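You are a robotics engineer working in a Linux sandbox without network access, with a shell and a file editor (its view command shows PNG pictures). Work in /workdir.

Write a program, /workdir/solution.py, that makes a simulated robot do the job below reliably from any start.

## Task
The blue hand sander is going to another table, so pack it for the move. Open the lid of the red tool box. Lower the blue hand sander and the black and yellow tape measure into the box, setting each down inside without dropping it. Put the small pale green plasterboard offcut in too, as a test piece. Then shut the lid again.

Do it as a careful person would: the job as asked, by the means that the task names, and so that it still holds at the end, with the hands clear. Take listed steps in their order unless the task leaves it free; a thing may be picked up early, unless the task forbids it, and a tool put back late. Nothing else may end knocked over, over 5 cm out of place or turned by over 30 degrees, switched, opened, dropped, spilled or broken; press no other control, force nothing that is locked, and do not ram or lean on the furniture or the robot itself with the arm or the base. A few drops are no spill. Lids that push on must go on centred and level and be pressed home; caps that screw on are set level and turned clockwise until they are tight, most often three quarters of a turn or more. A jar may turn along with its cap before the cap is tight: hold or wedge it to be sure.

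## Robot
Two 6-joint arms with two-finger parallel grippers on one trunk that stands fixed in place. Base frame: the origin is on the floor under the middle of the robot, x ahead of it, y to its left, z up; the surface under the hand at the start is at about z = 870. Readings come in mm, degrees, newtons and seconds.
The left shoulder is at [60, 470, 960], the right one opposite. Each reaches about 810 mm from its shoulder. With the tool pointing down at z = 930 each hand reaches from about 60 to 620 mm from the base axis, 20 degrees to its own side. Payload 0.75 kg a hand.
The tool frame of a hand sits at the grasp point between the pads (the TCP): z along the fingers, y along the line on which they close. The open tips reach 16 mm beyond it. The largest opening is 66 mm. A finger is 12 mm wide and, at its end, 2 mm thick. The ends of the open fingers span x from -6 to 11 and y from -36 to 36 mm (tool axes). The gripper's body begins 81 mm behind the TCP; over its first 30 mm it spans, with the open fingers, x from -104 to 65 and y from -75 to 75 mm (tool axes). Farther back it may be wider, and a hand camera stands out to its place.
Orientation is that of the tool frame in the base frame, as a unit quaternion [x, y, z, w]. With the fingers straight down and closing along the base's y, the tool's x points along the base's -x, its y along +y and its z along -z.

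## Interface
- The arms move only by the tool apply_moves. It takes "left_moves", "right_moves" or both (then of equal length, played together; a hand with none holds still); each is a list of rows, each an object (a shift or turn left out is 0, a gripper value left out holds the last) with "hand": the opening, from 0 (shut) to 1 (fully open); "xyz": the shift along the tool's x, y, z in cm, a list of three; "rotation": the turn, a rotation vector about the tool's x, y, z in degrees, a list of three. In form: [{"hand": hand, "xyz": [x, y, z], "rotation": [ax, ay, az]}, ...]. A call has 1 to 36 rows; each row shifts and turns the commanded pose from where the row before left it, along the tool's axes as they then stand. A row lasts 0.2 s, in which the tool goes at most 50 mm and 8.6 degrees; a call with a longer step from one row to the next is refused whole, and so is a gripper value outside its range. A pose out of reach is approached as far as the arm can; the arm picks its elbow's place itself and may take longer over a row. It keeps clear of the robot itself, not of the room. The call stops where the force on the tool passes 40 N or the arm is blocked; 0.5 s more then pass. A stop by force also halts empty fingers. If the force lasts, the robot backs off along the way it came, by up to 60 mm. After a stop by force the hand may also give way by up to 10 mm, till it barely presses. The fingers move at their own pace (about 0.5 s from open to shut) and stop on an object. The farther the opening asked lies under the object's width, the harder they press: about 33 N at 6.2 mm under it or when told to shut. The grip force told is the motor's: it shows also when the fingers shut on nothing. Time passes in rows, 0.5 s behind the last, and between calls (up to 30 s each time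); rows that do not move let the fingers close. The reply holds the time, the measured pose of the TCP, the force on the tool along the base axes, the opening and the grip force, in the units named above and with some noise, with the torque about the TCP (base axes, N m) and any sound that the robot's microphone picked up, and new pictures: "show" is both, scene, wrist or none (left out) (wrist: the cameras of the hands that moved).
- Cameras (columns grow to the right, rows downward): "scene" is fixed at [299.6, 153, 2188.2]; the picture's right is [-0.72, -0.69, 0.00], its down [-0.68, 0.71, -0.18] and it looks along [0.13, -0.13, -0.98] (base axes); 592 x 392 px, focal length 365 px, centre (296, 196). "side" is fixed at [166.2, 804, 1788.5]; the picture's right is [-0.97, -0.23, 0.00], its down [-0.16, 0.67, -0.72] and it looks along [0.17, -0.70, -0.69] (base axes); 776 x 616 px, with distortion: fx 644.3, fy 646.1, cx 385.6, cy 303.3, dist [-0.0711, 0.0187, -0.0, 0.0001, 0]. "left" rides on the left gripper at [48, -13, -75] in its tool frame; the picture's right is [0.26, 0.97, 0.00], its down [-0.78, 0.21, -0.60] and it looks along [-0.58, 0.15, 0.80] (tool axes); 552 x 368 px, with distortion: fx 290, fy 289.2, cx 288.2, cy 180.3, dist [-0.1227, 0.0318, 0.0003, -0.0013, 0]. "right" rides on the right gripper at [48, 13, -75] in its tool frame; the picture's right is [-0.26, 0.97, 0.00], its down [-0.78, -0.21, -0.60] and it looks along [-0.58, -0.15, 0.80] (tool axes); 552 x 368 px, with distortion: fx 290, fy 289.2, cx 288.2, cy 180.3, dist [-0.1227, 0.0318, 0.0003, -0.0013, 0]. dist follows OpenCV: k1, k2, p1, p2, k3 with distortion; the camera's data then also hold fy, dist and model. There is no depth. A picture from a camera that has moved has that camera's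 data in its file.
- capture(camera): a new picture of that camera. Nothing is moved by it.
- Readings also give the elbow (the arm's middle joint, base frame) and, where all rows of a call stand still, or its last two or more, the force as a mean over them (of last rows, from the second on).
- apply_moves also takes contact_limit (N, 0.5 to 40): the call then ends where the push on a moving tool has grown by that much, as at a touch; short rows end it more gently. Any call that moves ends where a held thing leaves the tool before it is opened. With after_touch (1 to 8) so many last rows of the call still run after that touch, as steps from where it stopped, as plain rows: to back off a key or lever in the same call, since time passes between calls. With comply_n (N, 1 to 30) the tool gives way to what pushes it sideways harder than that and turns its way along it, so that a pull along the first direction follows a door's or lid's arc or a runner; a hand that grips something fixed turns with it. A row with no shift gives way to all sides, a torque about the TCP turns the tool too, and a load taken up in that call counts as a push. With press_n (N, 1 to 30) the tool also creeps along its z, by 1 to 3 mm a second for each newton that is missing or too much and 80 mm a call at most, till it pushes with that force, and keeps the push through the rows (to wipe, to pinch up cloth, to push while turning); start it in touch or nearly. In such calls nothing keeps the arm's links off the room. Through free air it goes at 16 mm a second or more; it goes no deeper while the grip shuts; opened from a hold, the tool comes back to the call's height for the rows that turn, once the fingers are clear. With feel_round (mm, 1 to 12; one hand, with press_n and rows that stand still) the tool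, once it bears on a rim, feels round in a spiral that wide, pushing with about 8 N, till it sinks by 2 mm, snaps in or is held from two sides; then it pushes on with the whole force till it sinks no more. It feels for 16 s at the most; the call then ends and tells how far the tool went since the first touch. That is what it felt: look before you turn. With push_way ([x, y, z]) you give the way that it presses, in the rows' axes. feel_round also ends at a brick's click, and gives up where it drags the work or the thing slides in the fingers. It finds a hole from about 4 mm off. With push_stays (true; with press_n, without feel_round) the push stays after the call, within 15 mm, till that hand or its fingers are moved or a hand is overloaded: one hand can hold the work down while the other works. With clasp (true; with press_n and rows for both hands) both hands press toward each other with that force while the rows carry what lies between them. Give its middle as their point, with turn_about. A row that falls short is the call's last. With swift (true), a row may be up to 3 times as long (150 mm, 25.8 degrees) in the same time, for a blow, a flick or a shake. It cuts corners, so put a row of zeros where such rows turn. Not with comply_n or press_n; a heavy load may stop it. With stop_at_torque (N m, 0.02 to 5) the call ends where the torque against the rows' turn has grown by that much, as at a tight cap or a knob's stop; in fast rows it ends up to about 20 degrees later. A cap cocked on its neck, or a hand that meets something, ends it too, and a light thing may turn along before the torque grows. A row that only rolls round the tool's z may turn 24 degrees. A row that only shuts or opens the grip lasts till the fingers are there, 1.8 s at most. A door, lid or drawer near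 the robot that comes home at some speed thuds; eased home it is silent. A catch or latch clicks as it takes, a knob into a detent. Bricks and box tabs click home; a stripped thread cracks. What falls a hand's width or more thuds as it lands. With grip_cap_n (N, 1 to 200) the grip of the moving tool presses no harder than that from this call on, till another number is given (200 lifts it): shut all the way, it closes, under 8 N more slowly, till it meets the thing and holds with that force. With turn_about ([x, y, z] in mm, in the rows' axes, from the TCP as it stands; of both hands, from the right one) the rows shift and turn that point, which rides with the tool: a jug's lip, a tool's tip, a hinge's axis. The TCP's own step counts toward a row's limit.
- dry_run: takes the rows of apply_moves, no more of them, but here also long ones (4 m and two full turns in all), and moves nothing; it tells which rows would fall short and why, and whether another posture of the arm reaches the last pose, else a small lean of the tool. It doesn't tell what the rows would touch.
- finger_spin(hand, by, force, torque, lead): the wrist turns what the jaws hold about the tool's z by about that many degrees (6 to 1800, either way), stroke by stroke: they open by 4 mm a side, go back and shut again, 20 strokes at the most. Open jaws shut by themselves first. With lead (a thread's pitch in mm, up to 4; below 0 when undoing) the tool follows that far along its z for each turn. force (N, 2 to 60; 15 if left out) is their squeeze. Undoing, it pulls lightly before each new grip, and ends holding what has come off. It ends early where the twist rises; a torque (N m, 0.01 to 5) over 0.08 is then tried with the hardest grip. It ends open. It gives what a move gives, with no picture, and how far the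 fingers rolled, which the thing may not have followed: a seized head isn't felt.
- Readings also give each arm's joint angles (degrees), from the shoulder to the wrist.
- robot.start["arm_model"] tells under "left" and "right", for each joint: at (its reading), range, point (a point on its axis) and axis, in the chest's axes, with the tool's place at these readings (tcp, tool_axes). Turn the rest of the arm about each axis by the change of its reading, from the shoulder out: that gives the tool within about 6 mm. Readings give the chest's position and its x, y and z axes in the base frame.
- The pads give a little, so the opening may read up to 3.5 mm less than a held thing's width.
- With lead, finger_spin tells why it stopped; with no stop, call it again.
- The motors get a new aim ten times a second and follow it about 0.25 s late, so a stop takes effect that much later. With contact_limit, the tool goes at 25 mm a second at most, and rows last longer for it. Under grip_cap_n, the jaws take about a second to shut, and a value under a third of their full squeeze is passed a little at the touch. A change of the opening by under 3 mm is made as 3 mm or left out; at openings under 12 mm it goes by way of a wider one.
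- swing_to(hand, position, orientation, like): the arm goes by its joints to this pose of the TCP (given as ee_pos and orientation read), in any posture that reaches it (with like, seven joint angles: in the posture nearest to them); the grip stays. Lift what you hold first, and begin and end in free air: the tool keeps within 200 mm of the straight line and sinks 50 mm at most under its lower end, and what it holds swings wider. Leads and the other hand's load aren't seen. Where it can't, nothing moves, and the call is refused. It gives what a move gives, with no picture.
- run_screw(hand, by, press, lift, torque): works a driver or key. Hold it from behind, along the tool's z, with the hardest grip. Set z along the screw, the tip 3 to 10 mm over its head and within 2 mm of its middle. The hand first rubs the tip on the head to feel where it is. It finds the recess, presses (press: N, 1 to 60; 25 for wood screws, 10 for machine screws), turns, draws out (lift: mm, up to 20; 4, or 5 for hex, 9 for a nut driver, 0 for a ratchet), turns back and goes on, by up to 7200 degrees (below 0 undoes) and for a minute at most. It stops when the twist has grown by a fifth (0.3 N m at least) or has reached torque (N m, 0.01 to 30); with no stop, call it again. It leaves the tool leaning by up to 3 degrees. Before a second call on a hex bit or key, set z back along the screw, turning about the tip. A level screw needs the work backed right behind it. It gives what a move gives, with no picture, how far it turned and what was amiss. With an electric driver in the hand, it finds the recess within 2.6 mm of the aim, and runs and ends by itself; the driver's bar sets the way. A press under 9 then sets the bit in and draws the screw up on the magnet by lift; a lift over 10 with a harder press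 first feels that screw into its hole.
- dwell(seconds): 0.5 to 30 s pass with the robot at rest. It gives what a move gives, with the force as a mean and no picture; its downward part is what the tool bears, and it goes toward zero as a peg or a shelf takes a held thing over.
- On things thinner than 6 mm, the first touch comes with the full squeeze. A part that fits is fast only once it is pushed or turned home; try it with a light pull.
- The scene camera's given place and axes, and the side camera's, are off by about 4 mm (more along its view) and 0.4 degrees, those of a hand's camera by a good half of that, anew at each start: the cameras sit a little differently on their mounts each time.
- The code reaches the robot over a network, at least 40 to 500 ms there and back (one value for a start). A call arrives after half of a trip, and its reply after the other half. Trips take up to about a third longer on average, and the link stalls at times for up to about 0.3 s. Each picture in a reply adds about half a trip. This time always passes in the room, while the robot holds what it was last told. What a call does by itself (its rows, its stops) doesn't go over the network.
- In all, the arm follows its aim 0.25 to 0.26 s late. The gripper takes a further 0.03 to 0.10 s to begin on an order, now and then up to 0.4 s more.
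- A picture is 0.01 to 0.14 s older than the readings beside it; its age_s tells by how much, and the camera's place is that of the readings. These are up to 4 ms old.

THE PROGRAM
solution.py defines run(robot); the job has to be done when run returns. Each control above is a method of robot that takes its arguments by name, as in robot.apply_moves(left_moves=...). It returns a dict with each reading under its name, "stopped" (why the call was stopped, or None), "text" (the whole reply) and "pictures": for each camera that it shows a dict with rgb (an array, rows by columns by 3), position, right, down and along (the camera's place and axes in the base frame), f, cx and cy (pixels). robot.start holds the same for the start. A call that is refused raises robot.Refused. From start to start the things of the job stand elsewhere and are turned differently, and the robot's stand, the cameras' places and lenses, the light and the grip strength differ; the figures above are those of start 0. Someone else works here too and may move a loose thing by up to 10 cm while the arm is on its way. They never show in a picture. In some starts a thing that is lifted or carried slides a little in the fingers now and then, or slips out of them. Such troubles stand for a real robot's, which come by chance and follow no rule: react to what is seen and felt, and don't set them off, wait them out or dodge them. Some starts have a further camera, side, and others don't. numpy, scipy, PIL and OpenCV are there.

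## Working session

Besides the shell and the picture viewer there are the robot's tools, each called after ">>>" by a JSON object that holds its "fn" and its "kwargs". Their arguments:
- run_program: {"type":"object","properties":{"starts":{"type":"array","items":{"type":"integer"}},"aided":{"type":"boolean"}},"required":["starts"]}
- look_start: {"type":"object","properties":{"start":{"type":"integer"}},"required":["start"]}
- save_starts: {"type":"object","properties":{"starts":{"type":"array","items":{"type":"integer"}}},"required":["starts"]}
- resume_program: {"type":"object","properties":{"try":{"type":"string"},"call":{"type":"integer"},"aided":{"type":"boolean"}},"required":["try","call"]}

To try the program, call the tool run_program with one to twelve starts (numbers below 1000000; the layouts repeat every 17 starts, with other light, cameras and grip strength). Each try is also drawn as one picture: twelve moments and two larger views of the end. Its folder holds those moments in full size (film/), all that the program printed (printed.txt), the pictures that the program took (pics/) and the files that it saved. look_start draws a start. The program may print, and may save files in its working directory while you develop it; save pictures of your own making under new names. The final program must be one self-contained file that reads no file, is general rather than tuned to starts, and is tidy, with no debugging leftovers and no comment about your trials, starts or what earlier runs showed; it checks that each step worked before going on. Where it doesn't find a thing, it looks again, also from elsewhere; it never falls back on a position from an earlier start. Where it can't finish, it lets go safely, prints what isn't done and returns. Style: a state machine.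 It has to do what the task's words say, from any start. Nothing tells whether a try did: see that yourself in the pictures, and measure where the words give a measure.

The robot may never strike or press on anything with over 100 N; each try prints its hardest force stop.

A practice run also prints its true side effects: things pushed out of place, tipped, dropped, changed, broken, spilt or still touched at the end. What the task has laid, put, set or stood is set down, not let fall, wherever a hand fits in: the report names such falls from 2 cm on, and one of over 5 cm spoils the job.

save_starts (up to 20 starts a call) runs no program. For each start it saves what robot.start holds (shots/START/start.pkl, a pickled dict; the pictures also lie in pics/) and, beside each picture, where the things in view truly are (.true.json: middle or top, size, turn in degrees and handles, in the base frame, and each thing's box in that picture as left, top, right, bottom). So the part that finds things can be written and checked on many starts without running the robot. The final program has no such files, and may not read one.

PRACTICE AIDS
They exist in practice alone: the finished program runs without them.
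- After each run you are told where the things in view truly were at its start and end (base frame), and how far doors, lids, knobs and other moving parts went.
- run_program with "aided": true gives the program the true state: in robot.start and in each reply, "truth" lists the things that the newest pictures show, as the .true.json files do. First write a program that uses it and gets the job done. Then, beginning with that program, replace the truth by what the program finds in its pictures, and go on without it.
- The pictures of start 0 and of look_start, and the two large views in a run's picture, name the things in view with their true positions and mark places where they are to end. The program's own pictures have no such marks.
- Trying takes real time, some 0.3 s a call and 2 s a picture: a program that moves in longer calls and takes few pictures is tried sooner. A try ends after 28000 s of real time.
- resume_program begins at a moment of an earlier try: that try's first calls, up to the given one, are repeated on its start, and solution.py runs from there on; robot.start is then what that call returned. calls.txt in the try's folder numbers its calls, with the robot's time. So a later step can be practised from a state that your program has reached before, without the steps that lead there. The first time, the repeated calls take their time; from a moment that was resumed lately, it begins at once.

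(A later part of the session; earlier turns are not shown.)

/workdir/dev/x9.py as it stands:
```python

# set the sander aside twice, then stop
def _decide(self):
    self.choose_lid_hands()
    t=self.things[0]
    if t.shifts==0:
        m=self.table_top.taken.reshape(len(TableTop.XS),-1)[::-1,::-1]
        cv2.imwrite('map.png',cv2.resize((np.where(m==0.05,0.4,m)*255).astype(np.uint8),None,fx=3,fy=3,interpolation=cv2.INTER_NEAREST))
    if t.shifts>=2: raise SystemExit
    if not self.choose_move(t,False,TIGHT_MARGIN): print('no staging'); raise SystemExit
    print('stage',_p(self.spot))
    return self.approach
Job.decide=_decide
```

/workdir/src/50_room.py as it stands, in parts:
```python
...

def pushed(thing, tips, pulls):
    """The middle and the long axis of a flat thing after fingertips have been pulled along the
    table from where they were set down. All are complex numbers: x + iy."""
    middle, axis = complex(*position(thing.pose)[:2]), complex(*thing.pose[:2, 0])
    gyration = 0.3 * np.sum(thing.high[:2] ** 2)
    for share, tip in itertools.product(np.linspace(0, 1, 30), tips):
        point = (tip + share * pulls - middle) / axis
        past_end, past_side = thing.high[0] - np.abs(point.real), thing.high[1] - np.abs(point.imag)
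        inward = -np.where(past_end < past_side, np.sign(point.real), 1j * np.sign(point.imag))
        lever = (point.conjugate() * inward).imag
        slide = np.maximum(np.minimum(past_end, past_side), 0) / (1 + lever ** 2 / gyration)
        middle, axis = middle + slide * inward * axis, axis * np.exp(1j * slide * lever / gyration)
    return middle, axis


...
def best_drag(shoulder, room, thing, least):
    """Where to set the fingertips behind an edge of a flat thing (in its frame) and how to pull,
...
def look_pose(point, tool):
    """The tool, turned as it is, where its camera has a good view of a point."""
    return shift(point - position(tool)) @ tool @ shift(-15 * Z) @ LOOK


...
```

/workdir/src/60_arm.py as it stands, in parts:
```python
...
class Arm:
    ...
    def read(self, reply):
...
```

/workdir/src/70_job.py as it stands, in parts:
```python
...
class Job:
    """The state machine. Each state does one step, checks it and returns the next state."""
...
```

```bash
cd /workdir && cat src/40_things.py; sed -n 165,205p dev/src_v5/50_room.py; cat dev/far.py dev/far2.py; cat dev/build.sh
```

```text
# ---------------------------------------------------------------------------- the things

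TABLE = 870.0
FIXED_CAMERA_DOUBT = (20, 20, 1, 0.2, 0.2, 15)
HAND_CAMERA_DOUBT = (15, 15, 6, 2.5, 2.5, 10)
LOAD_DOUBT = (12, 12, 8, 5, 5, 4)


def nudged(pose, x):
    return shift(x[:3]) @ turned(pose, spin(x[3:6]))


def on_table(point, yaw):
    return shift([point[0], point[1], TABLE]) @ spin(Z, yaw)


def in_work_area(point):
    return 200 < point[0] < 900 and abs(point[1]) < 750


def long_heading(points):
    spread = np.cov(points[:, :2].T)
    return math.degrees(math.atan2(2 * spread[0, 1], spread[0, 0] - spread[1, 1])) / 2


class Thing:
    """A thing to pack. Its frame has the origin under its middle, x along it and z up.

    parts are its coloured convex bodies; it is sought as a patch of one colour, given as
    (colour, threshold, middle of the patch, least area, largest area), and may lie at any of the
    yaws to that patch. A fit counts from the least quality on. The fingers close along y, where it
    is width thick, in one of the sets of grasps, best in the first; unless it is round there, they
    square it up. Its berth is its place in the box, if it has one.
    """

    def __init__(self, name, blocks, parts, patch, yaws, least_quality, width, grasps, berth=None, is_round=False):
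        self.name, self.blocks, self.parts = name, blocks, parts
        self.patch, self.yaws, self.least_quality = patch, yaws, least_quality
        self.width, self.grasps, self.berth, self.is_round = width, np.vstack(grasps), berth, is_round
        self.makeshift = np.arange(len(self.grasps)) >= len(grasps[0])
        self.low, self.high = np.min(blocks, axis=(0, 1)), np.max(blocks, axis=(0, 1))
        self.flat, self.opening = self.high[2] < 20, min(width + 22, OPEN_GAP)
        self.pose, self.found, self.packed = None, False, False
        self.shifts, self.falls, self.failed_grasps = 0, 0, []

    def corners(self):
        """Points all round its foot and along its top."""
        along = np.linspace(self.low[0], self.high[0], 2 + int(self.high[0] / 15))
        return np.vstack([grid(along, (self.low[1], 0, self.high[1]), (0,)), grid(along, (0,), (self.high[2],))])

    def tipping(self, grasp):
        """By how much the closing fingers tip it about its x."""
        return 0 if self.is_round else np.degrees(np.arctan(grasp[..., 2, 1] / grasp[..., 1, 1]))

    def fit(self, view, seed, distance):
        """The fit that starts from a pose which may be off by the distance."""
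        fit = Fit(view, lambda x: [(placed(points, nudged(seed, x)), colour) for points, colour in self.parts],
                  np.zeros(6), view.doubt, view.reach(position(seed), distance), view.reach(position(seed), 3) + 1)
        fit.pose = nudged(seed, fit.x)
        return fit

    def right_way_round(self, view, fit):
        """The fit, or the one turned end for end about its patch if that is better."""
        off_middle = self.patch[2][0]
        if not off_middle:
            return fit
        reverse = self.fit(view, fit.pose @ shift(2 * off_middle * X) @ spin(Z, 180), 12)
        return reverse if reverse.quality > fit.quality + 0.02 else fit

    def seeds(self, view):
        """Rough poses for each patch of the thing's colour."""
        colour, threshold, middle, least, most = self.patch
        return [on_table(points.mean(axis=0), long_heading(points) + yaw) @ shift([-middle[0], 0, 0])
                for points, area in view.blobs(colour, threshold, TABLE + middle[2])
                if least < area < most and in_work_area(points.mean(axis=0)) for yaw in self.yaws]

    def search(self, view):
        """The best fit anywhere in the view, or None."""
        fits = [self.fit(view, seed, 25) for seed in self.seeds(view)]
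        return max((fit for fit in fits if fit.quality > max(self.least_quality, 0.55)
                    and view.share_shown(placed(self.corners(), fit.pose)) > 0.6), key=quality, default=None)


def grasps_at(point, beyond, rolls):
    """Tool poses from above, pitched and rolled about a point that lies this far beyond the TCP."""
    roll, pitch, flip = grid(rolls, range(-48, 49, 6), (0, 180)).T
    return shift(point) @ spin(X, roll) @ spin(Y, 180 + pitch) @ spin(Z, flip) @ shift(-beyond * Z)


def things_to_pack():
    handle = prism(ring(15) + (0, 68), 0, -85, 28.6)
    plate = grid((-86, 85), (-40, 40), (0, 10))
    case = np.vstack([prism(np.vstack([ring(34, 0, 180, 11) + (0, 32), grid((-35, 35), (0, 20))]), 1, -14.5, 14.5),
                      prism(ring(26, count=13) + (0, 32), 1, -17, 17)])
    slab = grid((-35, 35), (-25, 25), (0, 12))
    return [
        Thing("hand sander", [((-86, -40, 0), (86, 40, 11)), ((-86, -15, 0), (58, 15, 83))],
              [(handle, "blue"), (plate, "brick")], ("blue", 0.2, (-28, 0, 70), 1000, 9000), (0, 180), 0.6,
              30, [grasps_at((-10, 0, 68), -3, range(-30, 31, 10))], berth=(-35, 85), is_round=True),
        Thing("tape measure", [((-36, -17, 0), (36, 17, 45)), ((-26, -17, 0), (26, 17, 67))],
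              [(case, "black")], ("yellow", 0.28, (0, 0, 45), 30, 4000), (0, 45, 90, 135), 0.42,
              33, [grasps_at((0, 0, 41), 6, range(-20, 21, 10))], berth=(40, -25)),
        Thing("plasterboard offcut", [((-35, -25, 0), (35, 25, 12))],
              [(slab[1::2], "green"), (slab, "not brown")], ("green", 0.04, (0, 0, 14), 1000, 6000), (0, 60, 120), 0.45,
              50, [grasps_at((x, 0, 3), 13, (0,)) for x in (0, -20, 20)])]


class Box:
    """The tool box. Its frame has the origin under its middle, x towards the hinge and z up.
    The lid's frame lies in the hinge and has the same axes while the lid is shut."""

    HINGE = shift([107, 0, 124])
    RIM, FLOOR, TIPS_OPEN, OPEN = 123, 5, 85, 105
    BODY = np.vstack([prism(rounded_rectangle((0, 0), (96.5, 193.5), 16), 2, 0),
                      prism(rounded_rectangle((0, 0), (105, 198), 16), 2, RIM)])
    LID = np.vstack([prism(rounded_rectangle((-107, 0), (104.5 - inset, 198.5 - inset), max(16 - inset, 1)), 2, z)
                     for inset, z in ((0, 0), (0, 39.5), (5, 51.5), (17, 56.5))])
    PATCHES = [grid((-171, -43), (99 * sign, 179 * sign), (56.5,)) for sign in (1, -1)]

    def __init__(self, pose, angle):
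        self.pose, self.angle = pose, angle

    def lid(self, angle=None):
        return self.pose @ self.HINGE @ spin(Y, self.angle if angle is None else angle)

    def covers(self, point):
        return bool(np.all(np.abs(position(inverse(self.pose) @ shift(point))[:2]) < (100, 195)))

    def fit(self, view, distance, angle_doubt):
        """The fit that starts from this box, which may be off by the distance, and its lid by the doubt."""
        top_shows = position(inverse(self.lid()) @ shift(view.position))[2] > 90

        def moved(x):
            return Box(nudged(self.pose, x), self.angle + angle_doubt * x[6])

        def model(x):
            box = moved(x)
            lid = box.lid()
            return ([(placed(self.LID, lid), "red")]
                    + [(placed(patch, lid), "dark red") for patch in self.PATCHES if top_shows]
                    + ([(placed(self.BODY, box.pose), "black")] if self.angle > 60 else []))

        middle = position(self.pose @ shift(150 * Z))
        fit = Fit(view, model, np.zeros(7), view.doubt + (1,), view.reach(middle, distance), 5)
        fit.box = moved(fit.x)
        return fit

    def resting_fit(self, view, distance, angle_doubt):
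        """Like fit, but a lid that is found near one of its stops is taken to rest on it."""
        fit = self.fit(view, distance, angle_doubt)
        if angle_doubt and not 6 < fit.box.angle < self.TIPS_OPEN:
            return Box(fit.box.pose, 0 if fit.box.angle <= 6 else self.OPEN).fit(view, 15, 0)
        return fit

    @classmethod
    def fits(cls, view, angles):
        """The fits that start from each large red patch, with the lid at each of the angles."""
        for angle in angles:
            middle = position(cls(np.eye(4), angle).lid() @ shift([-107, 0, 35]))
            for points, area in view.blobs("red", 0.36, TABLE + middle[2]):
                if area > 12000 and in_work_area(points.mean(axis=0)):
                    corners = cv2.boxPoints(cv2.minAreaRect(points[:, :2].astype(np.float32)))
                    side = max(np.diff(corners[:3], axis=0), key=length)
                    seed = on_table(corners.mean(axis=0), heading(side) % 180 - 90) @ shift([-middle[0], 0, 0])
                    yield cls(seed, angle).resting_fit(view, 35, 4)


        return np.vstack([entering, leaving]).min(axis=0)

    ratings = np.add.outer(grasp_ratings, spot_ratings)
    for row, grasp in zip(ratings, grasps):
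        row[np.isfinite(row)] += ease(shoulder, spots[np.isfinite(row)] @ grasp)
    best = best_choice(ratings.ravel(), least, margin_at_rest, margin_on_ways)
    return None if best is None else pairs(best)


def best_drag(shoulder, room, thing, least):
    """Where to hook the fingertips over the far edge of a flat thing (in its frame) and how to
    pull, or None. A hook beside the middle mostly turns the thing, but needs less reach."""
    middle = position(thing.pose)
    way, tilt, beside, far = grid(heading(shoulder - middle) + np.arange(-70, 71, 10), range(0, 53, 4),
                                  range(-40, 41, 20), range(50, 131, 20)).T
    along = shift(middle) @ spin(Z, way)
    ahead, aside = np.moveaxis((inverse(thing.pose) @ along)[:, :2, :2], 2, 0)
    to_sides = [(thing.high[:2] + np.sign(ahead) * aside * tip[:, None]) / (np.abs(ahead) + 1e-9)
                for tip in (beside - DRAG_GAP / 2, beside + DRAG_GAP / 2)]
    behind = np.min(to_sides, axis=2).max(axis=0) + 8
    tools = along @ shift(3 * Z - behind[:, None] * X + beside[:, None] * Y) @ spin(Y, 180 + tilt) @ spin(Z, 180)
    tools, pulls = tools @ shift(-13 * Z), along[:, :3, 0] * far[:, None]
    still_far = np.maximum(length((middle + pulls - shoulder)[:, :2]) - 540, 0)
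    ratings = ease(shoulder, tools) - 0.3 * still_far - 0.02 * np.abs(far - 80) - 1.2 * np.abs(beside)
    hooked = np.abs(beside) - DRAG_GAP / 2 < np.abs(aside) @ thing.high[:2] - 10

    def margin(choices):
        tool, slides = tools[choices], shift(np.linspace(0, 1, 5)[:, None, None] * pulls[choices])
        path = np.stack([*slides @ tool, *raised(shoulder, tool, (40,)), look_pose(middle, tool)])
        return np.minimum(room.margin(shoulder, path, DRAG_GAP).min(axis=0),
                          room.distance(placed(thing.corners(), slides[2:] @ thing.pose)).min(axis=(0, 2)))

    best = best_choice(np.where(hooked, ratings, -np.inf), least, margin)
    return None if best is None else (inverse(thing.pose) @ tools[best], pulls[best])


def look_pose(point, tool):
    """The tool, turned as it is, where its camera has a good view of a point."""
    return shift(point - position(tool)) @ tool @ shift(-15 * Z) @ LOOK


# map of what can be done with the offcut at radius r and angle a (long axis against the azimuth)
from mc import *
def f(a):
    r,al=a
    g,j=setup('lay',16); arm=j.arms[1]; arm.shoulder=SHOULDERS['right'].copy(); t=j.things[2]; az=4
    t.pose=on_table(arm.shoulder+r*spin(Z,az)[:3,0],az+al)
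    for least,c in ((TIGHT_MARGIN,'pd'),(GRAZING_MARGIN,'PD')):
        if j.choose_move(t,False,least): return c[j.pull is not None]
    return '.'
if __name__=='__main__':
    rs=range(680,785,8); als=range(-90,90,10)
    with mp.Pool(2) as P: A=np.array(P.map(f,list(itertools.product(rs,als)),1)).reshape(len(rs),-1)
    for r,row in zip(rs,A): print(r,' '.join(row))
# closed loop with a frictional pusher: number of drags till a pinch (x = stuck)
from mc import *
def truepush(t,tool,pull,g,mu):
    m=complex(*position(t.pose)[:2]); ax=complex(*t.pose[:2,0]); c2=530; err=complex(*g.normal(0,3,2))
    tips=[complex(*position(tool@shift([0,s*DRAG_GAP/2,13]))[:2])+err for s in (1,-1)]; p=complex(*pull[:2]); N=150
    for tip in tips:
        q=(tip-m)/ax
        if abs(q.real)<35 and abs(q.imag)<25: return t.pose
    for sh in np.linspace(0,1,N):
        for tip in tips:
            q=(tip+sh*p-m)/ax; dx,dy=35-abs(q.real),25-abs(q.imag)
            if min(dx,dy)<=0: continue
            n=-np.sign(q.real) if dx<dy else -1j*np.sign(q.imag); v=p/ax/abs(p)
            f=(c2*v+(q.conjugate()*v).real*q); f/=abs(f)
            a=np.clip(np.angle(f/n),-np.arctan(mu),np.arctan(mu)); f=n*np.exp(1j*a)
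            lev=(q.conjugate()*f).imag; mv=f+1j*q*lev/c2; k=min(dx,dy)/max((mv/n).real,0.2)
            m+=k*f*ax; ax*=np.exp(1j*k*lev/c2)
    return on_table((m.real,m.imag),np.degrees(np.angle(ax)))
def f(a):
    r,al,mu=a
    g,j=setup('lay',16); g=np.random.default_rng(r*1000+al+500); arm=j.arms[1]; arm.shoulder=SHOULDERS['right'].copy(); t=j.things[2]; az=4
    t.pose=on_table(arm.shoulder+r*spin(Z,az)[:3,0],az+al); log=[]
    for n in range(7):
        ok=j.choose_move(t,False,TIGHT_MARGIN) or j.choose_move(t,False,GRAZING_MARGIN)
        d=position(t.pose)-arm.shoulder; log.append(f'{length(d[:2]):.0f}/{(heading(t.pose[:3,0])-heading(d)+90)%180-90:.0f}')
        if not ok: return 'x',log
        if j.pull is None: return str(n),log
        T=t.pose@j.grasp; log.append(f'[w{(heading(j.pull)-heading(-d)+180)%360-180:.0f} h{(heading(T[:3,2])-heading(d)+180)%360-180:.0f} f{length(j.pull):.0f} t{np.degrees(np.arccos(-T[2,2])):.0f}]')
        t.pose=truepush(t,T,j.pull,g,mu)
    return 'L',log
if __name__=='__main__':
    rs=eval(sys.argv[1]); als=range(-90,90,15); mu=float(sys.argv[2])
    with mp.Pool(2) as P: Rs=P.map(f,list(itertools.product(rs,als,[mu])),1)
    for r,row in zip(rs,np.array([x[0] for x in Rs]).reshape(len(rs),-1)): print(r,' '.join(row))
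    if len(sys.argv)>3:
        for c,l in Rs: print(c,*l)
#!/bin/sh
# build.sh [final | extra files]
cd /workdir
if [ "$1" = final ]; then cat src/*.py > solution.py; else cat src/*.py dev/trace.py "$@" | sed "s|self.matched / len(targets)|&; self.marks = targets, strength, miss + slopes @ step|" > solution.py; fi
python3 -m py_compile solution.py && rm -rf __pycache__
```

```bash
cd /workdir && cp src/50_room.py dev/50_room_askew.py && python3 - <<'E'
new=open('src/50_room.py').read(); old=open('dev/src_v5/50_room.py').read()
a=new.index('def pushed('); b=new.index('def look_pose(')
c=old.index('def best_drag('); d=old.index('def look_pose(')
open('src/50_room.py','w').write(new[:a]+old[c:d]+new[b:])
E
diff dev/src_v5/50_room.py src/50_room.py; cat dev/mc.py | head -80; cat dev/lib.py; ls /tmp/maps.pkl; cd dev; time python3 far.py; time python3 far2.py "(690,705,720,735,748)" 0.6
```

```text
113c113,114
<     return comfort(margin, least) + ease(shoulder, tools) - 2.5 * np.abs(thing.tipping(thing.grasps)) - 6 * failures
---
>     faults = 2.5 * np.abs(thing.tipping(thing.grasps)) + 6 * failures + 20 * thing.makeshift
>     return comfort(margin, least) + ease(shoulder, tools) - faults
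# mc.py MODE N [seeds] : offline rehearsal of Job.decide. MODE: lay (17 layouts + noise), mov (+ one thing moved), rnd (random layouts), rmov
import os; os.environ['OMP_NUM_THREADS']='1'; os.environ['OPENBLAS_NUM_THREADS']='1'
from lib import *
import time,multiprocessing as mp,collections
START=load(0)
SCENE=View(START['pictures']['scene'],np.eye(4),FIXED_CAMERA_DOUBT); SCENE.hidden[:]=1
MAPS=pickle.load(open('/tmp/maps.pkl','rb'))
class R:
    start=START
    class Refused(Exception): pass
def gap(box,things,t,pose):
    room=Room(Box(box.pose,0),[(o.pose,lo,hi) for o in things if o is not t and o.pose is not None and not o.packed for lo,hi in o.blocks])
    if box.covers(position(pose)): return -1
    return room.distance(placed(t.corners(),pose)).min()
def pipegap(j,t,pose):
    if j.pipe is None: return 999
    P=placed(t.corners(),pose); return (np.hypot(np.maximum(np.abs(P[:,0]-j.pipe[0])-223,0),P[:,1]-j.pipe[1])-32).min()
def setup(mode,seed):
    g=np.random.default_rng(seed); j=Job(R); j.pipe=None
    for a in j.arms: a.calibrated=True; a.shoulder=a.shoulder+g.normal(0,5,3)
    if mode in('lay','mov','st','stmov'):
        tr=truth(seed%17)
        if mode[:2]=='st':
            tr,taken=MAPS[seed%len(MAPS)]; j.table_top.taken=taken.copy(); j.pipe=tr['steel pipe']['centre']
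            if not os.environ.get('BLIND'):
                C=TableTop.CELLS; u=(taken==0.05)&(np.abs(C[:,1])<600); j.table_top.taken[u]=((np.abs(C[:,1]-j.pipe[1])<26)&(C[:,0]>j.pipe[0]-223))[u]
        b=truebox(tr); j.box=Box(shift([*g.normal(0,3,2),0])@turned(b,spin(Z,g.normal(0,.5))),0)
        for t in j.things:
            p=truepose(tr[t.name]); t.pose=on_table(position(p)[:2]+g.normal(0,3,2),heading(p[:3,0])+g.normal(0,3))
    else:
        j.box=Box(on_table((g.uniform(360,472),g.uniform(-120,48)),g.uniform(-20,20)),0)
        for t,(xs,ys) in zip(j.things,(((355,505),(205,425)),((290,555),(-497,-298)),((590,726),(-497,-280)))):
            while True:
                t.pose=on_table((g.uniform(*xs),g.uniform(*ys)),g.uniform(0,360))
                if gap(j.box,j.things,t,t.pose)>22: break
    return g,j
def one(a):
    mode,seed,verbose=a
    g,j=setup(mode,seed); log=[]; ms=[]; t0=time.time()
    txt=f"box {position(j.box.pose)[:2].round()} {heading(j.box.pose[:3,0]):.0f} "+' '.join(f"{position(t.pose)[:2].round()} {heading(t.pose[:3,0]):.0f}" for t in j.things)
    victim=j.things[0 if mode=='stmov' else g.integers(3)] if 'mov' in mode else None; delay=g.integers(2) if victim and victim.flat else 0
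    res='LOOP'
    for step in range(30):
        try: s=j.decide().__name__
        except Setback as e: log.append('setback'); continue
        if s=='finish': res='ok'; break
        if s=='give_up': res='GIVEUP'; break
        if s in('raise_lid','take_open_lid'):
            j.box=Box(shift([*g.normal(0,4,2),0])@turned(j.box.pose,spin(Z,g.normal(0,.7))) if not any(t.packed for t in j.things) else j.box.pose,105 if s=='raise_lid' else 0); log.append('open' if s=='raise_lid' else 'shut'); continue
        t,arm=j.thing,j.arm; k=t.name.split()[-1][0].replace('m','t')
        if t is victim and (delay==0 or j.into_box):
            victim=None
            for _ in range(100):
                p=shift(spin(Z,g.uniform(0,360))[:3,0]*g.uniform(50,100))@turned(t.pose,spin(Z,g.uniform(-10,10)))
                if gap(j.box,j.things,t,p)>25 and pipegap(j,t,p)>5 and position(p)[0]>290 and position(p)[0]<800: break
            t.pose=p; log.append(f'MOVED{k}{position(p)[:2].round().astype(int)}'); continue
        if t is victim: delay-=1
        tool=t.pose@j.grasp
        look=tool@LOOK if j.pull is None else look_pose(position(t.pose),tool)
        if free_way(arm.shoulder,j.room(arm),arm.home,look,66,None) is None: log.append('NOWAY1')
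        if j.pull is not None:
            t.pose=shift(j.pull*(1-22/length(j.pull)))@turned(t.pose,spin(Z,g.uniform(-15,15))); log.append(f'drag{k}{length(j.pull):.0f}'); t.shifts+=1; continue
        room=j.room(arm,t); m1=room.margin(arm.shoulder,tool,t.opening)
        hold=j.grasp
        end=j.spot@hold; m2=room.margin(arm.shoulder,end,t.width+RELEASE_PLAY); ms+=[m1,m2]
        if free_way(arm.shoulder,room,raised(arm.shoulder,tool,(LIFT_HEIGHT,))[0],way_in(arm.shoulder,end)[0 if j.into_box else -3],t.width,placed(t.corners(),inverse(hold))) is None: log.append('NOWAY2')
        t.pose,t.packed=j.spot,j.into_box; t.shifts+=1
        if not j.into_box and pipegap(j,t,t.pose)<25: log.append(f'PIPE{pipegap(j,t,t.pose):.0f}')
        if not j.into_box: t.pose=shift([*g.normal(0,3,2),0])@t.pose
        if free_way(arm.shoulder,j.room(arm),way_out(arm.shoulder,end)[-1 if j.into_box else 2],arm.home,66,None) is None: log.append('NOWAY3')
        log.append(f"{'P' if j.into_box else 'stage'}{k}({m1:.0f},{m2:.0f}{',tip' if t.tipping(j.grasp) and abs(t.tipping(j.grasp))>1 else ''})")
    if res=='ok' and any('NOWAY' in l for l in log): res='noway'
    return seed,res,min(ms or [0]),log,txt,time.time()-t0
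if __name__=='__main__':
    mode=sys.argv[1]; seeds=eval(sys.argv[2]); seeds=range(seeds) if isinstance(seeds,int) else seeds
    with mp.Pool(2) as P: Rs=P.map(one,[(mode,s,0) for s in seeds],1)
    for seed,res,m,log,txt,dt in Rs:
        if res!='ok' or len(Rs)<=20 or len(log)>8 or m<10 or 'tip' in ''.join(log) or 'PIPE' in ''.join(log): print(seed,res,txt,' '.join(log[:14]))
    print(collections.Counter(r[1] for r in Rs),'margins',np.percentile([r[2] for r in Rs],[0,5,25,50]).round(),'time',np.mean([r[5] for r in Rs]).round(1))
    print(collections.Counter(l[:6] if l.startswith('stage') else l[:4] for r in Rs if r[1]=='ok' for l in r[3] if l[0] not in 'PM'))
import sys,glob; sys.path.insert(0,'/workdir/dev')
from common import *
for _f in sorted(glob.glob('/workdir/src/*.py')): exec(compile(open(_f).read().replace('self.matched / len(targets)','self.matched / len(targets); self.marks = targets, strength, miss + slopes @ step; self.certainty = certainty'),_f,'exec'))
np.set_printoptions(suppress=True,linewidth=200,precision=2)
def draw(view,fit,sc=1):
    im=cv2.resize(view.rgb.astype(np.uint8),None,fx=sc,fy=sc,interpolation=cv2.INTER_CUBIC)
    if fit is not None and fit.quality>0:
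        for (u,v),s,m in zip(*fit.marks):
            cv2.circle(im,(int((u+.5)*sc),int((v+.5)*sc)),1 if sc>1 else 0,(0,255,0) if s>.5 and abs(m)<1 else (255,0,255),-1)
    return im
def wire(im,view,parts,sc=1,col=(0,255,255)):
    for pts,_ in parts:
        w=view.outline(pts,3)[0]
        for u,v in view.pixels(view.local(w@pts)): cv2.circle(im,(int((u+.5)*sc),int((v+.5)*sc)),0,col,-1)
    return im
def joint(views,model,shape,sdoubt,guesses,doubt,reach,spacing=3,rounds=3):
    shape=np.array(shape,float); ns=len(shape)
    for it in range(rounds):
        H=np.zeros((ns,ns)); g=np.zeros(ns); fits=[]
        for k,v in enumerate(views):
            f=Fit(v,lambda x:model(k,x[:ns],x[ns:]),np.r_[shape,guesses[k]],np.r_[sdoubt,doubt],reach,spacing); fits.append(f)
            if f.quality<0.3: continue
            I=np.linalg.inv(np.linalg.inv(f.certainty)[:ns,:ns]); g+=I@(f.x[:ns]-shape); H+=I-np.diag(np.array(sdoubt,float)**-2)
        shape=shape+np.linalg.solve(H+np.diag(np.array(sdoubt,float)**-2),g)
        print(shape,np.round(np.mean([f.quality for f in fits]),3))
    return shape,fits
def handpose(r,side):
    T=shift(np.array(r[side+'_ee_pos'])); T[:3,:3]=Rotation.from_quat(r[side+'_orientation']).as_matrix(); return T
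def truebox(t):
    l=t["fitter's tool box lid"]; v=np.array(l['pivot'])-np.array(l['handles'][0]); a1=np.arctan2(v[1],v[0])
    a2=np.arctan2(-l['axis'][0],l['axis'][1]); a=(a1+a2)/2
    c=(np.array(l['pivot'])+np.array(l['handles'][0]))/2
    return shift([c[0],c[1],870.])@spin(Z,np.degrees(a))
def truepose(t):
    return shift([*t['centre'][:2],t['foot_top_z'][0]])@spin(Z,t['yaw'])
/tmp/maps.pkl
680 d d d d d p p p p p p p p p d d d d
688 d d d d d d p p p p p p p p d d d d
696 d d d d d d p p p p p p p p d d d d
704 d d d d d d p p p p p p p p d d d d
712 D D d d d d p p p p p p p d d d d D
720 . D D D d d d p p p p p p d d D D D
728 . . . D D D P p p p p p p D D D . .
736 . . . . . . . p p p p p . . . . . .
744 . . . . . . . p p p p p . . . . . .
752 . . . . . . . . p p p . . . . . . .
760 . . . . . . . . . . . . . . . . . .
768 . . . . . . . . . . . . . . . . . .
776 . . . . . . . . . . . . . . . . . .
784 . . . . . . . . . . . . . . . . . .
690 2 1 1 1 0 0 0 0 0 0 1 1
705 2 1 1 1 0 0 0 0 0 1 1 1
720 x 1 1 1 1 0 0 0 0 1 1 1
735 x x x x 1 0 0 0 1 x x x
748 x x x x x 0 0 0 x x x x
real	0m28.380s
user	0m53.640s
sys	0m1.461s

real	0m11.271s
user	0m20.794s
sys	0m0.538s
```

```bash
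cd /workdir/dev && time python3 mc.py stmov 68 | tail -15; time python3 mc.py mov 136 | tail -25; cat x9.py; cat trace.py
```

```text
7 ok box [373. -96.] 0 [357. 278.] 46 [ 293. -351.] 26 [ 652. -472.] 26 open MOVEDs[400 347] Ps(123,18) Pt(18,26,tip) Po(78,16) shut
26 ok box [ 372. -101.] 1 [362. 277.] 47 [ 297. -347.] 23 [ 650. -469.] 22 staget(7,55) open MOVEDs[450 237] Ps(62,18) Pt(99,22) Po(89,22) shut
41 ok box [ 373. -104.] -0 [355. 275.] 49 [ 296. -350.] 24 [ 656. -465.] 25 open MOVEDs[415 245] Ps(62,18) staget(11,71,tip) Pt(99,22) Po(78,16) shut
58 ok box [ 375. -100.] 0 [358. 276.] 44 [ 291. -350.] 26 [ 649. -471.] 27 open MOVEDs[442 281] Ps(98,18) Pt(15,26,tip) Po(78,16) shut
Counter({'ok': 68}) margins [ 7. 13. 16. 18.] time 11.4
Counter({'open': 68, 'shut': 68, 'stageo': 29, 'drag': 17, 'staget': 2})
Still running in the background as job /tmp/bash_jobs.1000/6f1ce74eb0dc (pid 23281).
real	6m30.839s
user	12m31.392s
sys	0m6.146s
```

```bash
J=/tmp/bash_jobs.1000/6f1ce74eb0dc; cat $J/rc 2>/dev/null; tail -60 $J/stdout; ps aux | grep mc.py | head -5
```

```text
0
    @functools.wraps(f)
    def g(s,*a,**k):
        try: r=f(s,*a,**k)
        except BaseException as e:
            after(s,e,*a,**k); raise
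        after(s,r,*a,**k); return r
    setattr(cls,name,g)
def _sent(a,r,rows,**k):
    rep=_STATE['last']; import sys
    fr=sys._getframe(2); names=[]
    while fr and len(names)<3:
        if fr.f_code.co_name not in('g','move','push','send'): names.append(fr.f_code.co_name)
        fr=fr.f_back
    heard=[l for l in a.report.split('\n') if l.startswith('heard')]
    print(f"   #{_STATE['n']} t{_STATE['t']:.0f} {a.side[0]} {'<'.join(n for n in names[:2] if n!='run')} n{len(rows)} p{position(a.pose()).round()} e{position(a.pose())-position(a.goal)} r{length(rotation(a.goal@inverse(a.pose()))):.1f} lag{position(a.reading)[2]-position(a.command)[2]:.1f} g{a.gap} F{np.round(rep[a.side+'_wrist_force']).astype(int)}",*heard)
_wrap(Arm,'send',_sent)
_wrap(Arm,'calibrate',lambda a,r,T: print('  calibrated',a.side,a.shoulder-SHOULDERS[a.side],a.joint_errors,_STATE.get('q')))
def _p(T): return f"{position(T).round()} {heading(T[:3,0]):.1f}"
_wrap(Job,'find_box',lambda j,r,*v: print(f"  #{_STATE['n']} box",r,j.box and _p(j.box.pose),j.box and round(j.box.angle,1),_STATE.get('q')))
_wrap(Job,'find_thing',lambda j,r,t,v: print('  ',t.name,r,t.pose is not None and _p(t.pose),t.packed))
_wrap(Job,'sight',lambda j,r,a,t: print(f"  #{_STATE['n']} sight",r,_p(t.pose),_STATE.get('q')))
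_wrap(Job,'box_as_seen',lambda j,r,a: print(f"  #{_STATE['n']} seen",r if isinstance(r,BaseException) else (_p(r.pose),round(r.angle,1)),_STATE.get('q')))
_wrap(Job,'load_has_slid',lambda j,r: print(f"  #{_STATE['n']} load" if r is False else 'slid',r,_STATE.get('q')))
_VIEWS={}
def _fitted(f,r,view,model,*a):
    import sys
    key=getattr(sys._getframe(2).f_locals.get('self'),'name','box')
    if id(view) not in _VIEWS: _dump()
    d=_VIEWS.setdefault(id(view),(_STATE['n'],view,{}))[2]
    if key not in d or f.matched>d[key].matched: d[key]=f
    _STATE['q']=f'q{d[key].quality:.2f} m{d[key].matched:.0f} x{d[key].x}'
_wrap(Fit,'__init__',_fitted)
def _dump():
    for n,view,d in _VIEWS.values():
        im=view.rgb.astype(np.uint8); im[view.hidden>0]//=2
        for f in d.values():
            if f.quality>0:
                for (u,v),s,m in zip(*f.marks): cv2.circle(im,(int(round(u)),int(round(v))),0 if view.doubt==FIXED_CAMERA_DOUBT else 1,(0,255,0) if s>.5 and abs(m)<1.3 else (255,0,255),-1)
        cv2.imwrite(f'fit{n:03d}.png',im[:,:,::-1])
    _VIEWS.clear()
def _mv(j,r,t,ib,least):
    if r is not True: print('  no move for',t.name,ib,least); return
    T=t.pose@j.grasp
    print('  move',t.name,ib,least,'tilt',round(float(np.degrees(np.arccos(np.clip(-T[2,2],-1,1))))),'joints',joints_of(j.arm.shoulder,T).round(),'pull' if j.pull is not None else 'spot',j.pull if j.pull is not None else _p((inverse(j.box.pose) if ib else np.eye(4))@j.spot))
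_wrap(Job,'choose_move',_mv)
def _announce(name):
    f=getattr(Job,name)
    @functools.wraps(f)
    def g(s):
        print(f"== {name} #{_STATE['n']}"); _LOG.append(('state',name,None))
        if name in _HOOKS: _HOOKS[name](s)
        return f(s)
    setattr(Job,name,g)
_HOOKS={}
for _n in 'survey calibrate decide raise_lid prop_lid swing_open take_open_lid lower_lid ease_shut approach pick carry set_down drag recover finish give_up'.split(): _announce(_n)
def run(robot):
    try: Job(_Robot(robot)).run()
    except SystemExit: print('EXIT')
    except Exception: print(traceback.format_exc())
    finally: import resource; _print('rss',resource.getrusage(0).ru_maxrss//1000,' '.join(k for m,k,_ in _LOG if m=='state' and k not in('decide','survey','approach','carry','prop_lid','swing_open','lower_lid','ease_shut','calibrate')),f"t={_STATE.get('t')}"); _dump(); pickle.dump((robot.start,_LOG),open('log.pkl','wb'))
agent    23325  0.0  0.0   4320  2652 ?        S    14:40   0:00 grep mc.py
```

```bash
J=/tmp/bash_jobs.1000/6f1ce74eb0dc; head -42 $J/stdout | tail -36 | cut -c1-220; cat /workdir/dev/x9.py
```

```text
7 ok box [373. -96.] 0 [357. 278.] 46 [ 293. -351.] 26 [ 652. -472.] 26 open Ps(105,18) Pt(14,26,tip) MOVEDo[ 612 -506] Po(80,19) shut
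22 ok box [441. -87.] 10 [415. 278.] 143 [ 548. -363.] -36 [ 664. -304.] -3 drago50 drago50 open Ps(105,18) MOVEDt[ 513 -425] Pt(66,20) Po(29,9) shut
41 ok box [ 373. -104.] -0 [355. 275.] 49 [ 296. -350.] 24 [ 656. -465.] 25 open Ps(100,18) staget(10,80,tip) Pt(99,22) MOVEDo[ 716 -495] stageo(42,42) Po(89,22) shut
58 ok box [ 375. -100.] 0 [358. 276.] 44 [ 291. -350.] 26 [ 649. -471.] 27 open MOVEDs[336 227] Ps(53,18) Pt(15,26,tip) Po(78,16) shut
74 ok box [470. -69.] -0 [444. 230.] -13 [ 441. -454.] -82 [ 640. -331.] -11 stageo(7,48) open Ps(41,18) MOVEDt[ 456 -364] Pt(44,22) Po(89,22) shut
92 ok box [ 370. -100.] 0 [358. 276.] 49 [ 295. -349.] 22 [ 647. -469.] 26 open MOVEDs[359 370] Ps(123,18) staget(8,71,tip) Pt(99,22) Po(78,16) shut
108 ok box [464. -71.] 0 [450. 224.] -13 [ 440. -451.] -75 [ 644. -333.] -11 stageo(9,51) open Ps(39,18) Pt(92,22) MOVEDo[ 380 -666] Po(89,22) shut
109 ok box [ 372. -100.] 0 [360. 278.] 42 [ 293. -350.] 22 [ 650. -465.] 28 open Ps(98,18) Pt(17,26,tip) MOVEDo[ 690 -500] stageo(51,51) Po(89,22) shut
124 ok box [435. -87.] 10 [420. 273.] 140 [ 536. -366.] -38 [ 665. -303.] 5 drago50 stageo(7,78) open Ps(98,18) MOVEDt[ 455 -423] Pt(31,20) Po(89,22) shut
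125 ok box [468. -74.] -0 [439. 219.] -21 [ 438. -453.] -84 [ 640. -329.] -7 stageo(8,47) open Ps(42,18) MOVEDt[ 393 -428] Pt(66,22) Po(89,22) shut
126 ok box [ 376. -101.] 1 [360. 272.] 38 [ 295. -350.] 25 [ 645. -472.] 23 open MOVEDs[418 244] Ps(67,18) Pt(16,26,tip) Po(89,22) shut
Counter({'ok': 136}) margins [ 7. 11. 16. 18.] time 10.5
Counter({'open': 136, 'shut': 136, 'stageo': 58, 'drag': 41, 'staget': 2})

# set the sander aside twice, then stop
def _decide(self):
    self.choose_lid_hands()
    t=self.things[0]
    if t.shifts==0:
        m=self.table_top.taken.reshape(len(TableTop.XS),-1)[::-1,::-1]
        cv2.imwrite('map.png',cv2.resize((np.where(m==0.05,0.4,m)*255).astype(np.uint8),None,fx=3,fy=3,interpolation=cv2.INTER_NEAREST))
    if t.shifts>=2: raise SystemExit
    if not self.choose_move(t,False,TIGHT_MARGIN): print('no staging'); raise SystemExit
    print('stage',_p(self.spot))
    return self.approach
Job.decide=_decide


# ==== DEV ONLY ====
import pickle, traceback, functools
np.set_printoptions(suppress=True,linewidth=200,precision=1)
_LOG=[]; _STATE={'n':0}; _F=open('trace.txt','w'); _print=print
def print(*a,**k):
    _print(*a,file=_F,flush=True)
    if a and not str(a[0]).startswith((' ','==')): _print(f"[#{_STATE['n']}]",*[str(x).replace('the force on the tool passed its limit at','').split('(the readings')[0].split('; the commanded')[0] for x in a])
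class _Robot:

# set the sander aside twice, then stop
def _decide(self):
    self.choose_lid_hands()
    t=self.things[0]
    if t.shifts==0:
        m=self.table_top.taken.reshape(len(TableTop.XS),-1)[::-1,::-1]
        cv2.imwrite('map.png',cv2.resize((np.where(m==0.05,0.4,m)*255).astype(np.uint8),None,fx=3,fy=3,interpolation=cv2.INTER_NEAREST))
    if t.shifts>=2: raise SystemExit
    if not self.choose_move(t,False,TIGHT_MARGIN): print('no staging'); raise SystemExit
    print('stage',_p(self.spot))
    return self.approach
Job.decide=_decide
```

```bash
cd /workdir && cat > dev/x10.py <<'E'

# force the end grasps of the offcut (the near end where there is a choice)
_init=Job.__init__
def _init2(self,robot):
    _init(self,robot)
    t=self.things[2]; t.grasps=t.grasps[t.makeshift]; t.makeshift=np.zeros(len(t.grasps),bool)
Job.__init__=_init2
E
dev/build.sh dev/x10.py && echo built
```

```text
built
```

>>> {"fn": "run_program", "kwargs": {"starts": [16,13,6,0], "aided": true}}

```text
start 16: the program ran to its end; ended at 356 s after 227 calls; force stops 0; side effects: none; picture: runs/051_start16/film.png
truly, at the start (base frame, mm): fitter's tool box lid middle [464.0, -73.0, 1037.0], turned to -0.0 degrees (shut 0.0, open 105.0); hand sander middle [503.0, 276.0, 911.0], turned 17.0 degrees; fitter's tool box middle [465.0, -73.0, 931.0], turned -88.0 degrees; tape measure middle [391.0, -465.0, 903.0], turned 0.0 degrees; plasterboard offcut middle [719.0, -457.0, 880.0], turned -62.0 degrees; steel pipe middle [577.0, 422.0, 902.0], turned -90.0 degrees
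truly, at the end (base frame, mm): fitter's tool box lid middle [468.0, -73.0, 1037.0], turned to -0.0 degrees (shut 0.0, open 105.0); hand sander middle [434.0, -7.0, 915.0], turned -90.0 degrees; fitter's tool box middle [469.0, -73.0, 931.0], turned -89.0 degrees; tape measure middle [508.0, -100.0, 907.0], turned 45.0 degrees; plasterboard offcut middle [458.0, -189.0, 880.0], turned -121.0 degrees; steel pipe middle [577.0, 422.0, 902.0], turned -90.0 degrees
truly, parts that move: fitter's tool box lid turns from 0 (shut) to 105 (open) degrees: -0 at the start, -0 to 105 on the way, -0 at the end
[#84] slid True q0.59 m60 x[ 4.2 -3.4  0.4 -0.5 -3.6  1. ]
[#227] the sander, the tape measure and the offcut are in the box, and its lid is shut
rss 162 drag raise_lid pick set_down pick set_down pick set_down take_open_lid finish t=355.8

start 13: the program ran to its end; ended at 390 s after 239 calls; force stops 0; side effects: none; picture: runs/051_start13/film.png
truly, at the start (base frame, mm): fitter's tool box lid middle [361.0, -42.0, 1037.0], turned to -0.0 degrees (shut 0.0, open 105.0); hand sander middle [433.0, 289.0, 911.0], turned 38.0 degrees; fitter's tool box middle [362.0, -42.0, 931.0], turned -84.0 degrees; tape measure middle [552.0, -418.0, 903.0], turned -109.0 degrees; plasterboard offcut middle [724.0, -358.0, 880.0], turned 158.0 degrees; steel pipe middle [527.0, 472.0, 902.0], turned -90.0 degrees
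truly, at the end (base frame, mm): fitter's tool box lid middle [377.0, -28.0, 1037.0], turned to -0.0 degrees (shut 0.0, open 105.0); hand sander middle [342.0, 60.0, 915.0], turned -82.0 degrees; fitter's tool box middle [378.0, -28.0, 931.0], turned -83.0 degrees; tape measure middle [426.0, -47.0, 907.0], turned -129.0 degrees; plasterboard offcut middle [382.0, -146.0, 880.0], turned 66.0 degrees; steel pipe middle [527.0, 472.0, 902.0], turned -90.0 degrees
truly, parts that move: fitter's tool box lid turns from 0 (shut) to 105 (open) degrees: -0 at the start, -0 to 105 on the way, -0 at the end
[#239] the sander, the tape measure and the offcut are in the box, and its lid is shut
rss 165 pick set_down raise_lid pick set_down pick set_down pick set_down take_open_lid finish t=389.8

start 6: the program ran to its end; ended at 370 s after 230 calls; force stops 0; side effects: none; picture: runs/051_start6/film.png
truly, at the start (base frame, mm): fitter's tool box lid middle [469.0, -70.0, 1037.0], turned to -0.0 degrees (shut 0.0, open 105.0); hand sander middle [442.0, 225.0, 911.0], turned -16.0 degrees; fitter's tool box middle [470.0, -70.0, 931.0], turned -90.0 degrees; tape measure middle [442.0, -454.0, 903.0], turned -83.0 degrees; plasterboard offcut middle [639.0, -328.0, 880.0], turned -7.0 degrees; steel pipe middle [527.0, 472.0, 902.0], turned -90.0 degrees
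truly, at the end (base frame, mm): fitter's tool box lid middle [475.0, -70.0, 1037.0], turned to -0.0 degrees (shut 0.0, open 105.0); hand sander middle [435.0, 14.0, 915.0], turned -92.0 degrees; fitter's tool box middle [476.0, -70.0, 931.0], turned -92.0 degrees; tape measure middle [515.0, -91.0, 907.0], turned 43.0 degrees; plasterboard offcut middle [460.0, -183.0, 880.0], turned -122.0 degrees; steel pipe middle [527.0, 472.0, 902.0], turned -90.0 degrees
truly, parts that move: fitter's tool box lid turns from 0 (shut) to 105 (open) degrees: -0 at the start, -0 to 105 on the way, -0 at the end
[#99] slid True q0.61 m62 x[-0.3 15.   2.  -1.  -2.7  0.1]
[#230] the sander, the tape measure and the offcut are in the box, and its lid is shut
rss 164 pick set_down raise_lid pick set_down pick set_down pick set_down take_open_lid finish t=370.2

start 0: the program ran to its end; ended at 362 s after 203 calls; force stops 0; side effects: none; picture: runs/051_start0/film.png
truly, at the start (base frame, mm): fitter's tool box lid middle [464.0, -23.0, 1037.0], turned to -0.0 degrees (shut 0.0, open 105.0); hand sander middle [462.0, 330.0, 911.0], turned -107.0 degrees; fitter's tool box middle [465.0, -23.0, 931.0], turned -109.0 degrees; tape measure middle [443.0, -432.0, 903.0], turned -113.0 degrees; plasterboard offcut middle [655.0, -442.0, 880.0], turned -29.0 degrees; steel pipe middle [577.0, 522.0, 902.0], turned -90.0 degrees
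truly, at the end (base frame, mm): fitter's tool box lid middle [468.0, -24.0, 1037.0], turned to -0.0 degrees (shut 0.0, open 105.0); hand sander middle [463.0, 52.0, 915.0], turned -111.0 degrees; fitter's tool box middle [469.0, -24.0, 931.0], turned -110.0 degrees; tape measure middle [501.0, -60.0, 907.0], turned -156.0 degrees; plasterboard offcut middle [445.0, -144.0, 880.0], turned -82.0 degrees; steel pipe middle [577.0, 522.0, 902.0], turned -90.0 degrees
truly, parts that move: fitter's tool box lid turns from 0 (shut) to 105 (open) degrees: -0 at the start, -0 to 105 on the way, -0 at the end
[#63] slid True q0.69 m51 x[ 3.5 18.8  3.6 -0.5 -2.7 -0.2]
[#203] the sander, the tape measure and the offcut are in the box, and its lid is shut
rss 158 raise_lid pick set_down pick set_down pick set_down take_open_lid finish t=361.3
```

```bash
cd /workdir && for s in 16 6 0; do echo "--- $s"; grep -n -B14 -A6 "slid True" runs/051_start$s/trace.txt | cut -c1-170; done; grep -c "slid True" runs/04[0-6]*/trace.txt | grep -v ":0" | head -40
```

```text
--- 16
94-   #71 t127 l pick n2 p[472. 269. 974.] e[-0.  -0.3  0.4] r0.3 lag5.3 g66.0 F[ 2 -1  7]
95-  #72 sight 0.7358545450417397 [496. 277. 869.] 16.8 q0.90 m148 x[ 0.9  0.4 -0.   0.1 -1.6 -0. ]
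96-   #73 t128 l grip<pick n2 p[472. 269. 971.] e[-0.3 -0.  -2.2] r0.5 lag2.7 g52.1 F[-8  4  0]
97-   #74 t129 l pick n1 p[481. 271. 970.] e[ 1.  -0.7  2. ] r0.3 lag-0.4 g52.1 F[-16   8  -2]
98-   #75 t130 l settle<pick n1 p[481. 272. 967.] e[ 1.   0.1 -1.7] r0.3 lag2.8 g52.1 F[ 2 -2  4]
99-   #76 t131 l settle<pick n1 p[479. 273. 967.] e[-1.2  1.5 -1.8] r0.6 lag-2.3 g52.1 F[-15   8  -5]
100-   #77 t132 l settle<pick n1 p[481. 272. 970.] e[0.2 0.2 1.4] r0.2 lag-0.9 g52.1 F[-15   8  -5]
101-   #78 t133 l pick n5 p[488. 272. 938.] e[ 0.6 -1.7  4. ] r0.5 lag5.7 g52.1 F[ 3 -2  7]
102-   #79 t134 l settle<pick n1 p[488. 274. 934.] e[0.2 0.1 0.3] r0.2 lag5.5 g52.1 F[ 3 -1  7]
103-   #80 t135 l grip<pick n2 p[488. 275. 934.] e[ 0.3  0.9 -0.5] r0.2 lag4.7 g25.7 F[-11   6   0]
104-   #81 t137 l pick n7 p[487. 276. 996.] e[-0.1  1.5 -7.8] r1.1 lag-22.8 g25.7 F[  2   0 -12]
105-== carry #81
106-  #82 box True [468. -68. 870.] 1.4 105.0 q0.72 m148 x[ 1.   0.1 -0.3  0.   0.   0.1 -0.1]
107-   #83 t146 l travel<carry n36 p[ 430.   25. 1096.] e[-0.4 -1.1 -4. ] r0.9 lag-5.4 g25.7 F[-19  22 -15]
108:slid True q0.59 m60 x[ 4.2 -3.4  0.4 -0.5 -3.6  1. ]
109-== carry #84
110-  #85 box True [468. -67. 870.] 1.3 105.0 q0.71 m135 x[-1.1  0.  -0.2  0.  -0.  -0.   0. ]
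111-   #86 t148 l travel<carry n1 p[ 430.   10. 1088.] e[-0.7 -1.5 -4.4] r1.1 lag-5.9 g25.7 F[-13  16 -10]
112-  #87 load False q0.71 m44 x[ 0.6 -0.2  0.3 -1.5 -3.   0.1]
113-  #88 box True [468. -67. 870.] 1.3 105.0 q0.71 m136 x[-0.9  0.  -0.3  0.  -0.  -0.   0. ]
114-== set_down #88
--- 6
111-== approach #87
112-   #88 t155 l travel<approach n14 p[ 403.  237. 1000.] e[-0.5  1.  -0.3] r0.7 lag4.5 g65.9 F[1 0 7]
113-  #89 sight 5.965332509720478 [441. 220. 869.] -15.7 q0.91 m161 x[-1.  -4.8 -0.9  0.3 -1.9 -0.6]
114-== pick #89
115-   #90 t156 l pick n2 p[415. 228. 973.] e[-0.7  0.4 -0.6] r0.2 lag3.7 g65.9 F[-3  2  5]
116-  #91 sight 0.9841968054408307 [441. 221. 869.] -15.7 q0.91 m150 x[ 1.8  1.2  0.1  0.2 -1.8  0. ]
117-   #92 t157 l grip<pick n2 p[416. 227. 972.] e[-0.2  0.1 -1.1] r0.1 lag3.2 g51.9 F[0 0 5]
118-   #93 t158 l pick n1 p[426. 225. 968.] e[ 0.6 -0.2 -0.3] r0.3 lag-0.4 g51.9 F[-12   7  -3]
119-   #94 t160 l pick n5 p[432. 223. 935.] e[-0.1 -0.3  0.7] r0.2 lag4.5 g51.9 F[ 2 -1  6]
120-   #95 t161 l grip<pick n2 p[432. 223. 934.] e[ 0.  -0.1  0. ] r0.1 lag3.8 g26.2 F[-3  2  7]
121-   #96 t163 l pick n7 p[432. 226. 998.] e[-0.1  2.  -5.8] r1.0 lag-20.7 g26.2 F[  1  -1 -12]
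122-== carry #96
123-  #97 box True [476. -73. 870.] -1.6 105.0 q0.70 m161 x[-0.1 -0.1  0.  -0.   0.  -0.   0. ]
124-   #98 t171 l travel<carry n34 p[ 444.   21. 1093.] e[ 0.1 -0.8 -6.8] r1.0 lag-8.2 g26.0 F[-19  20 -14]
125:slid True q0.61 m62 x[-0.3 15.   2.  -1.  -2.7  0.1]
126-== carry #99
127-  #100 box True [476. -73. 870.] -1.6 105.0 q0.74 m152 x[-0.   0.6  0.3 -0.   0.   0.   0. ]
128-   #101 t173 l travel<carry n1 p[ 435.   18. 1090.] e[ 1.5 -0.9 -4.7] r0.8 lag-4.8 g26.0 F[0 1 0]
129-  #102 load False q0.52 m48 x[ 0.4  0.5  0.2 -1.1 -2.6  0.2]
130-  #103 box True [476. -73. 870.] -1.5 105.0 q0.75 m154 x[-0.1 -0.   0.3 -0.   0.   0.   0. ]
131-== set_down #103
--- 0
65-  #51 sight 9.29319811973305 [453. 325. 873.] -106.9 q0.88 m159 x[-0.8 -1.9  3.3 -0.6  0.3  0.5]
66-   #52 t112 l travel<approach n1 p[ 467.  365. 1001.] e[ 1.9 -0.5 -1.9] r0.3 lag-12.6 g66.0 F[18 -2  4]
67-  #53 sight 0.5075881251310334 [453. 326. 873.] -107.0 q0.91 m165 x[-0.8 -1.8  3.2 -0.7  0.3  0.5]
68-== pick #53
69-   #54 t114 l pick n2 p[460. 351. 978.] e[-0.7  0.5  0. ] r0.1 lag0.8 g66.0 F[ 5 -1  5]
70-  #55 sight 1.0625237448544005 [454. 325. 873.] -107.1 q0.91 m152 x[ 0.2 -1.4 -0.3 -0.6  0.4 -0.1]
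71-   #56 t116 l grip<pick n2 p[460. 350. 977.] e[-1.2 -0.2 -1. ] r0.3 lag-0.2 g51.9 F[4 1 5]
72-   #57 t117 l pick n1 p[458. 341. 971.] e[-1.   0.4 -1.4] r0.2 lag3.4 g51.9 F[2 0 6]
73-   #58 t118 l pick n5 p[456. 334. 939.] e[-0.6  0.1  1.1] r0.1 lag4.6 g51.9 F[3 0 6]
74-   #59 t120 l grip<pick n2 p[456. 334. 939.] e[-0.4 -0.3  0.5] r0.1 lag4.0 g26.2 F[-4  2  5]
75-   #60 t122 l pick n7 p[ 454.  335. 1007.] e[-2.4  1.  -1.1] r0.7 lag-17.7 g26.0 F[  0   0 -10]
76-== carry #60
77-  #61 box True [467. -28. 870.] -20.2 105.0 q0.72 m100 x[-0.1  0.1 -0.1  0.  -0.   0.   0. ]
78-   #62 t129 l travel<carry n28 p[ 467.   72. 1095.] e[-0.  -0.6 -4.6] r1.0 lag-5.4 g26.0 F[-16  14 -10]
79:slid True q0.69 m51 x[ 3.5 18.8  3.6 -0.5 -2.7 -0.2]
80-== carry #63
81-  #64 box True [467. -28. 870.] -20.4 105.0 q0.77 m97 x[-0.2  0.3 -0.1  0.   0.  -0.2  0. ]
82-   #65 t131 l travel<carry n1 p[ 463.   53. 1088.] e[ 2.2 -2.6 -5.3] r1.0 lag-6.2 g26.0 F[ 2 -1  3]
83-  #66 load False q0.65 m44 x[-0.1  0.8  1.8 -0.3 -1.8 -0.2]
84-  #67 box True [467. -28. 870.] -20.4 105.0 q0.79 m98 x[-0.4 -0.  -0.1  0.   0.  -0.   0. ]
85-== set_down #67
runs/045_start198/trace.txt:1
```

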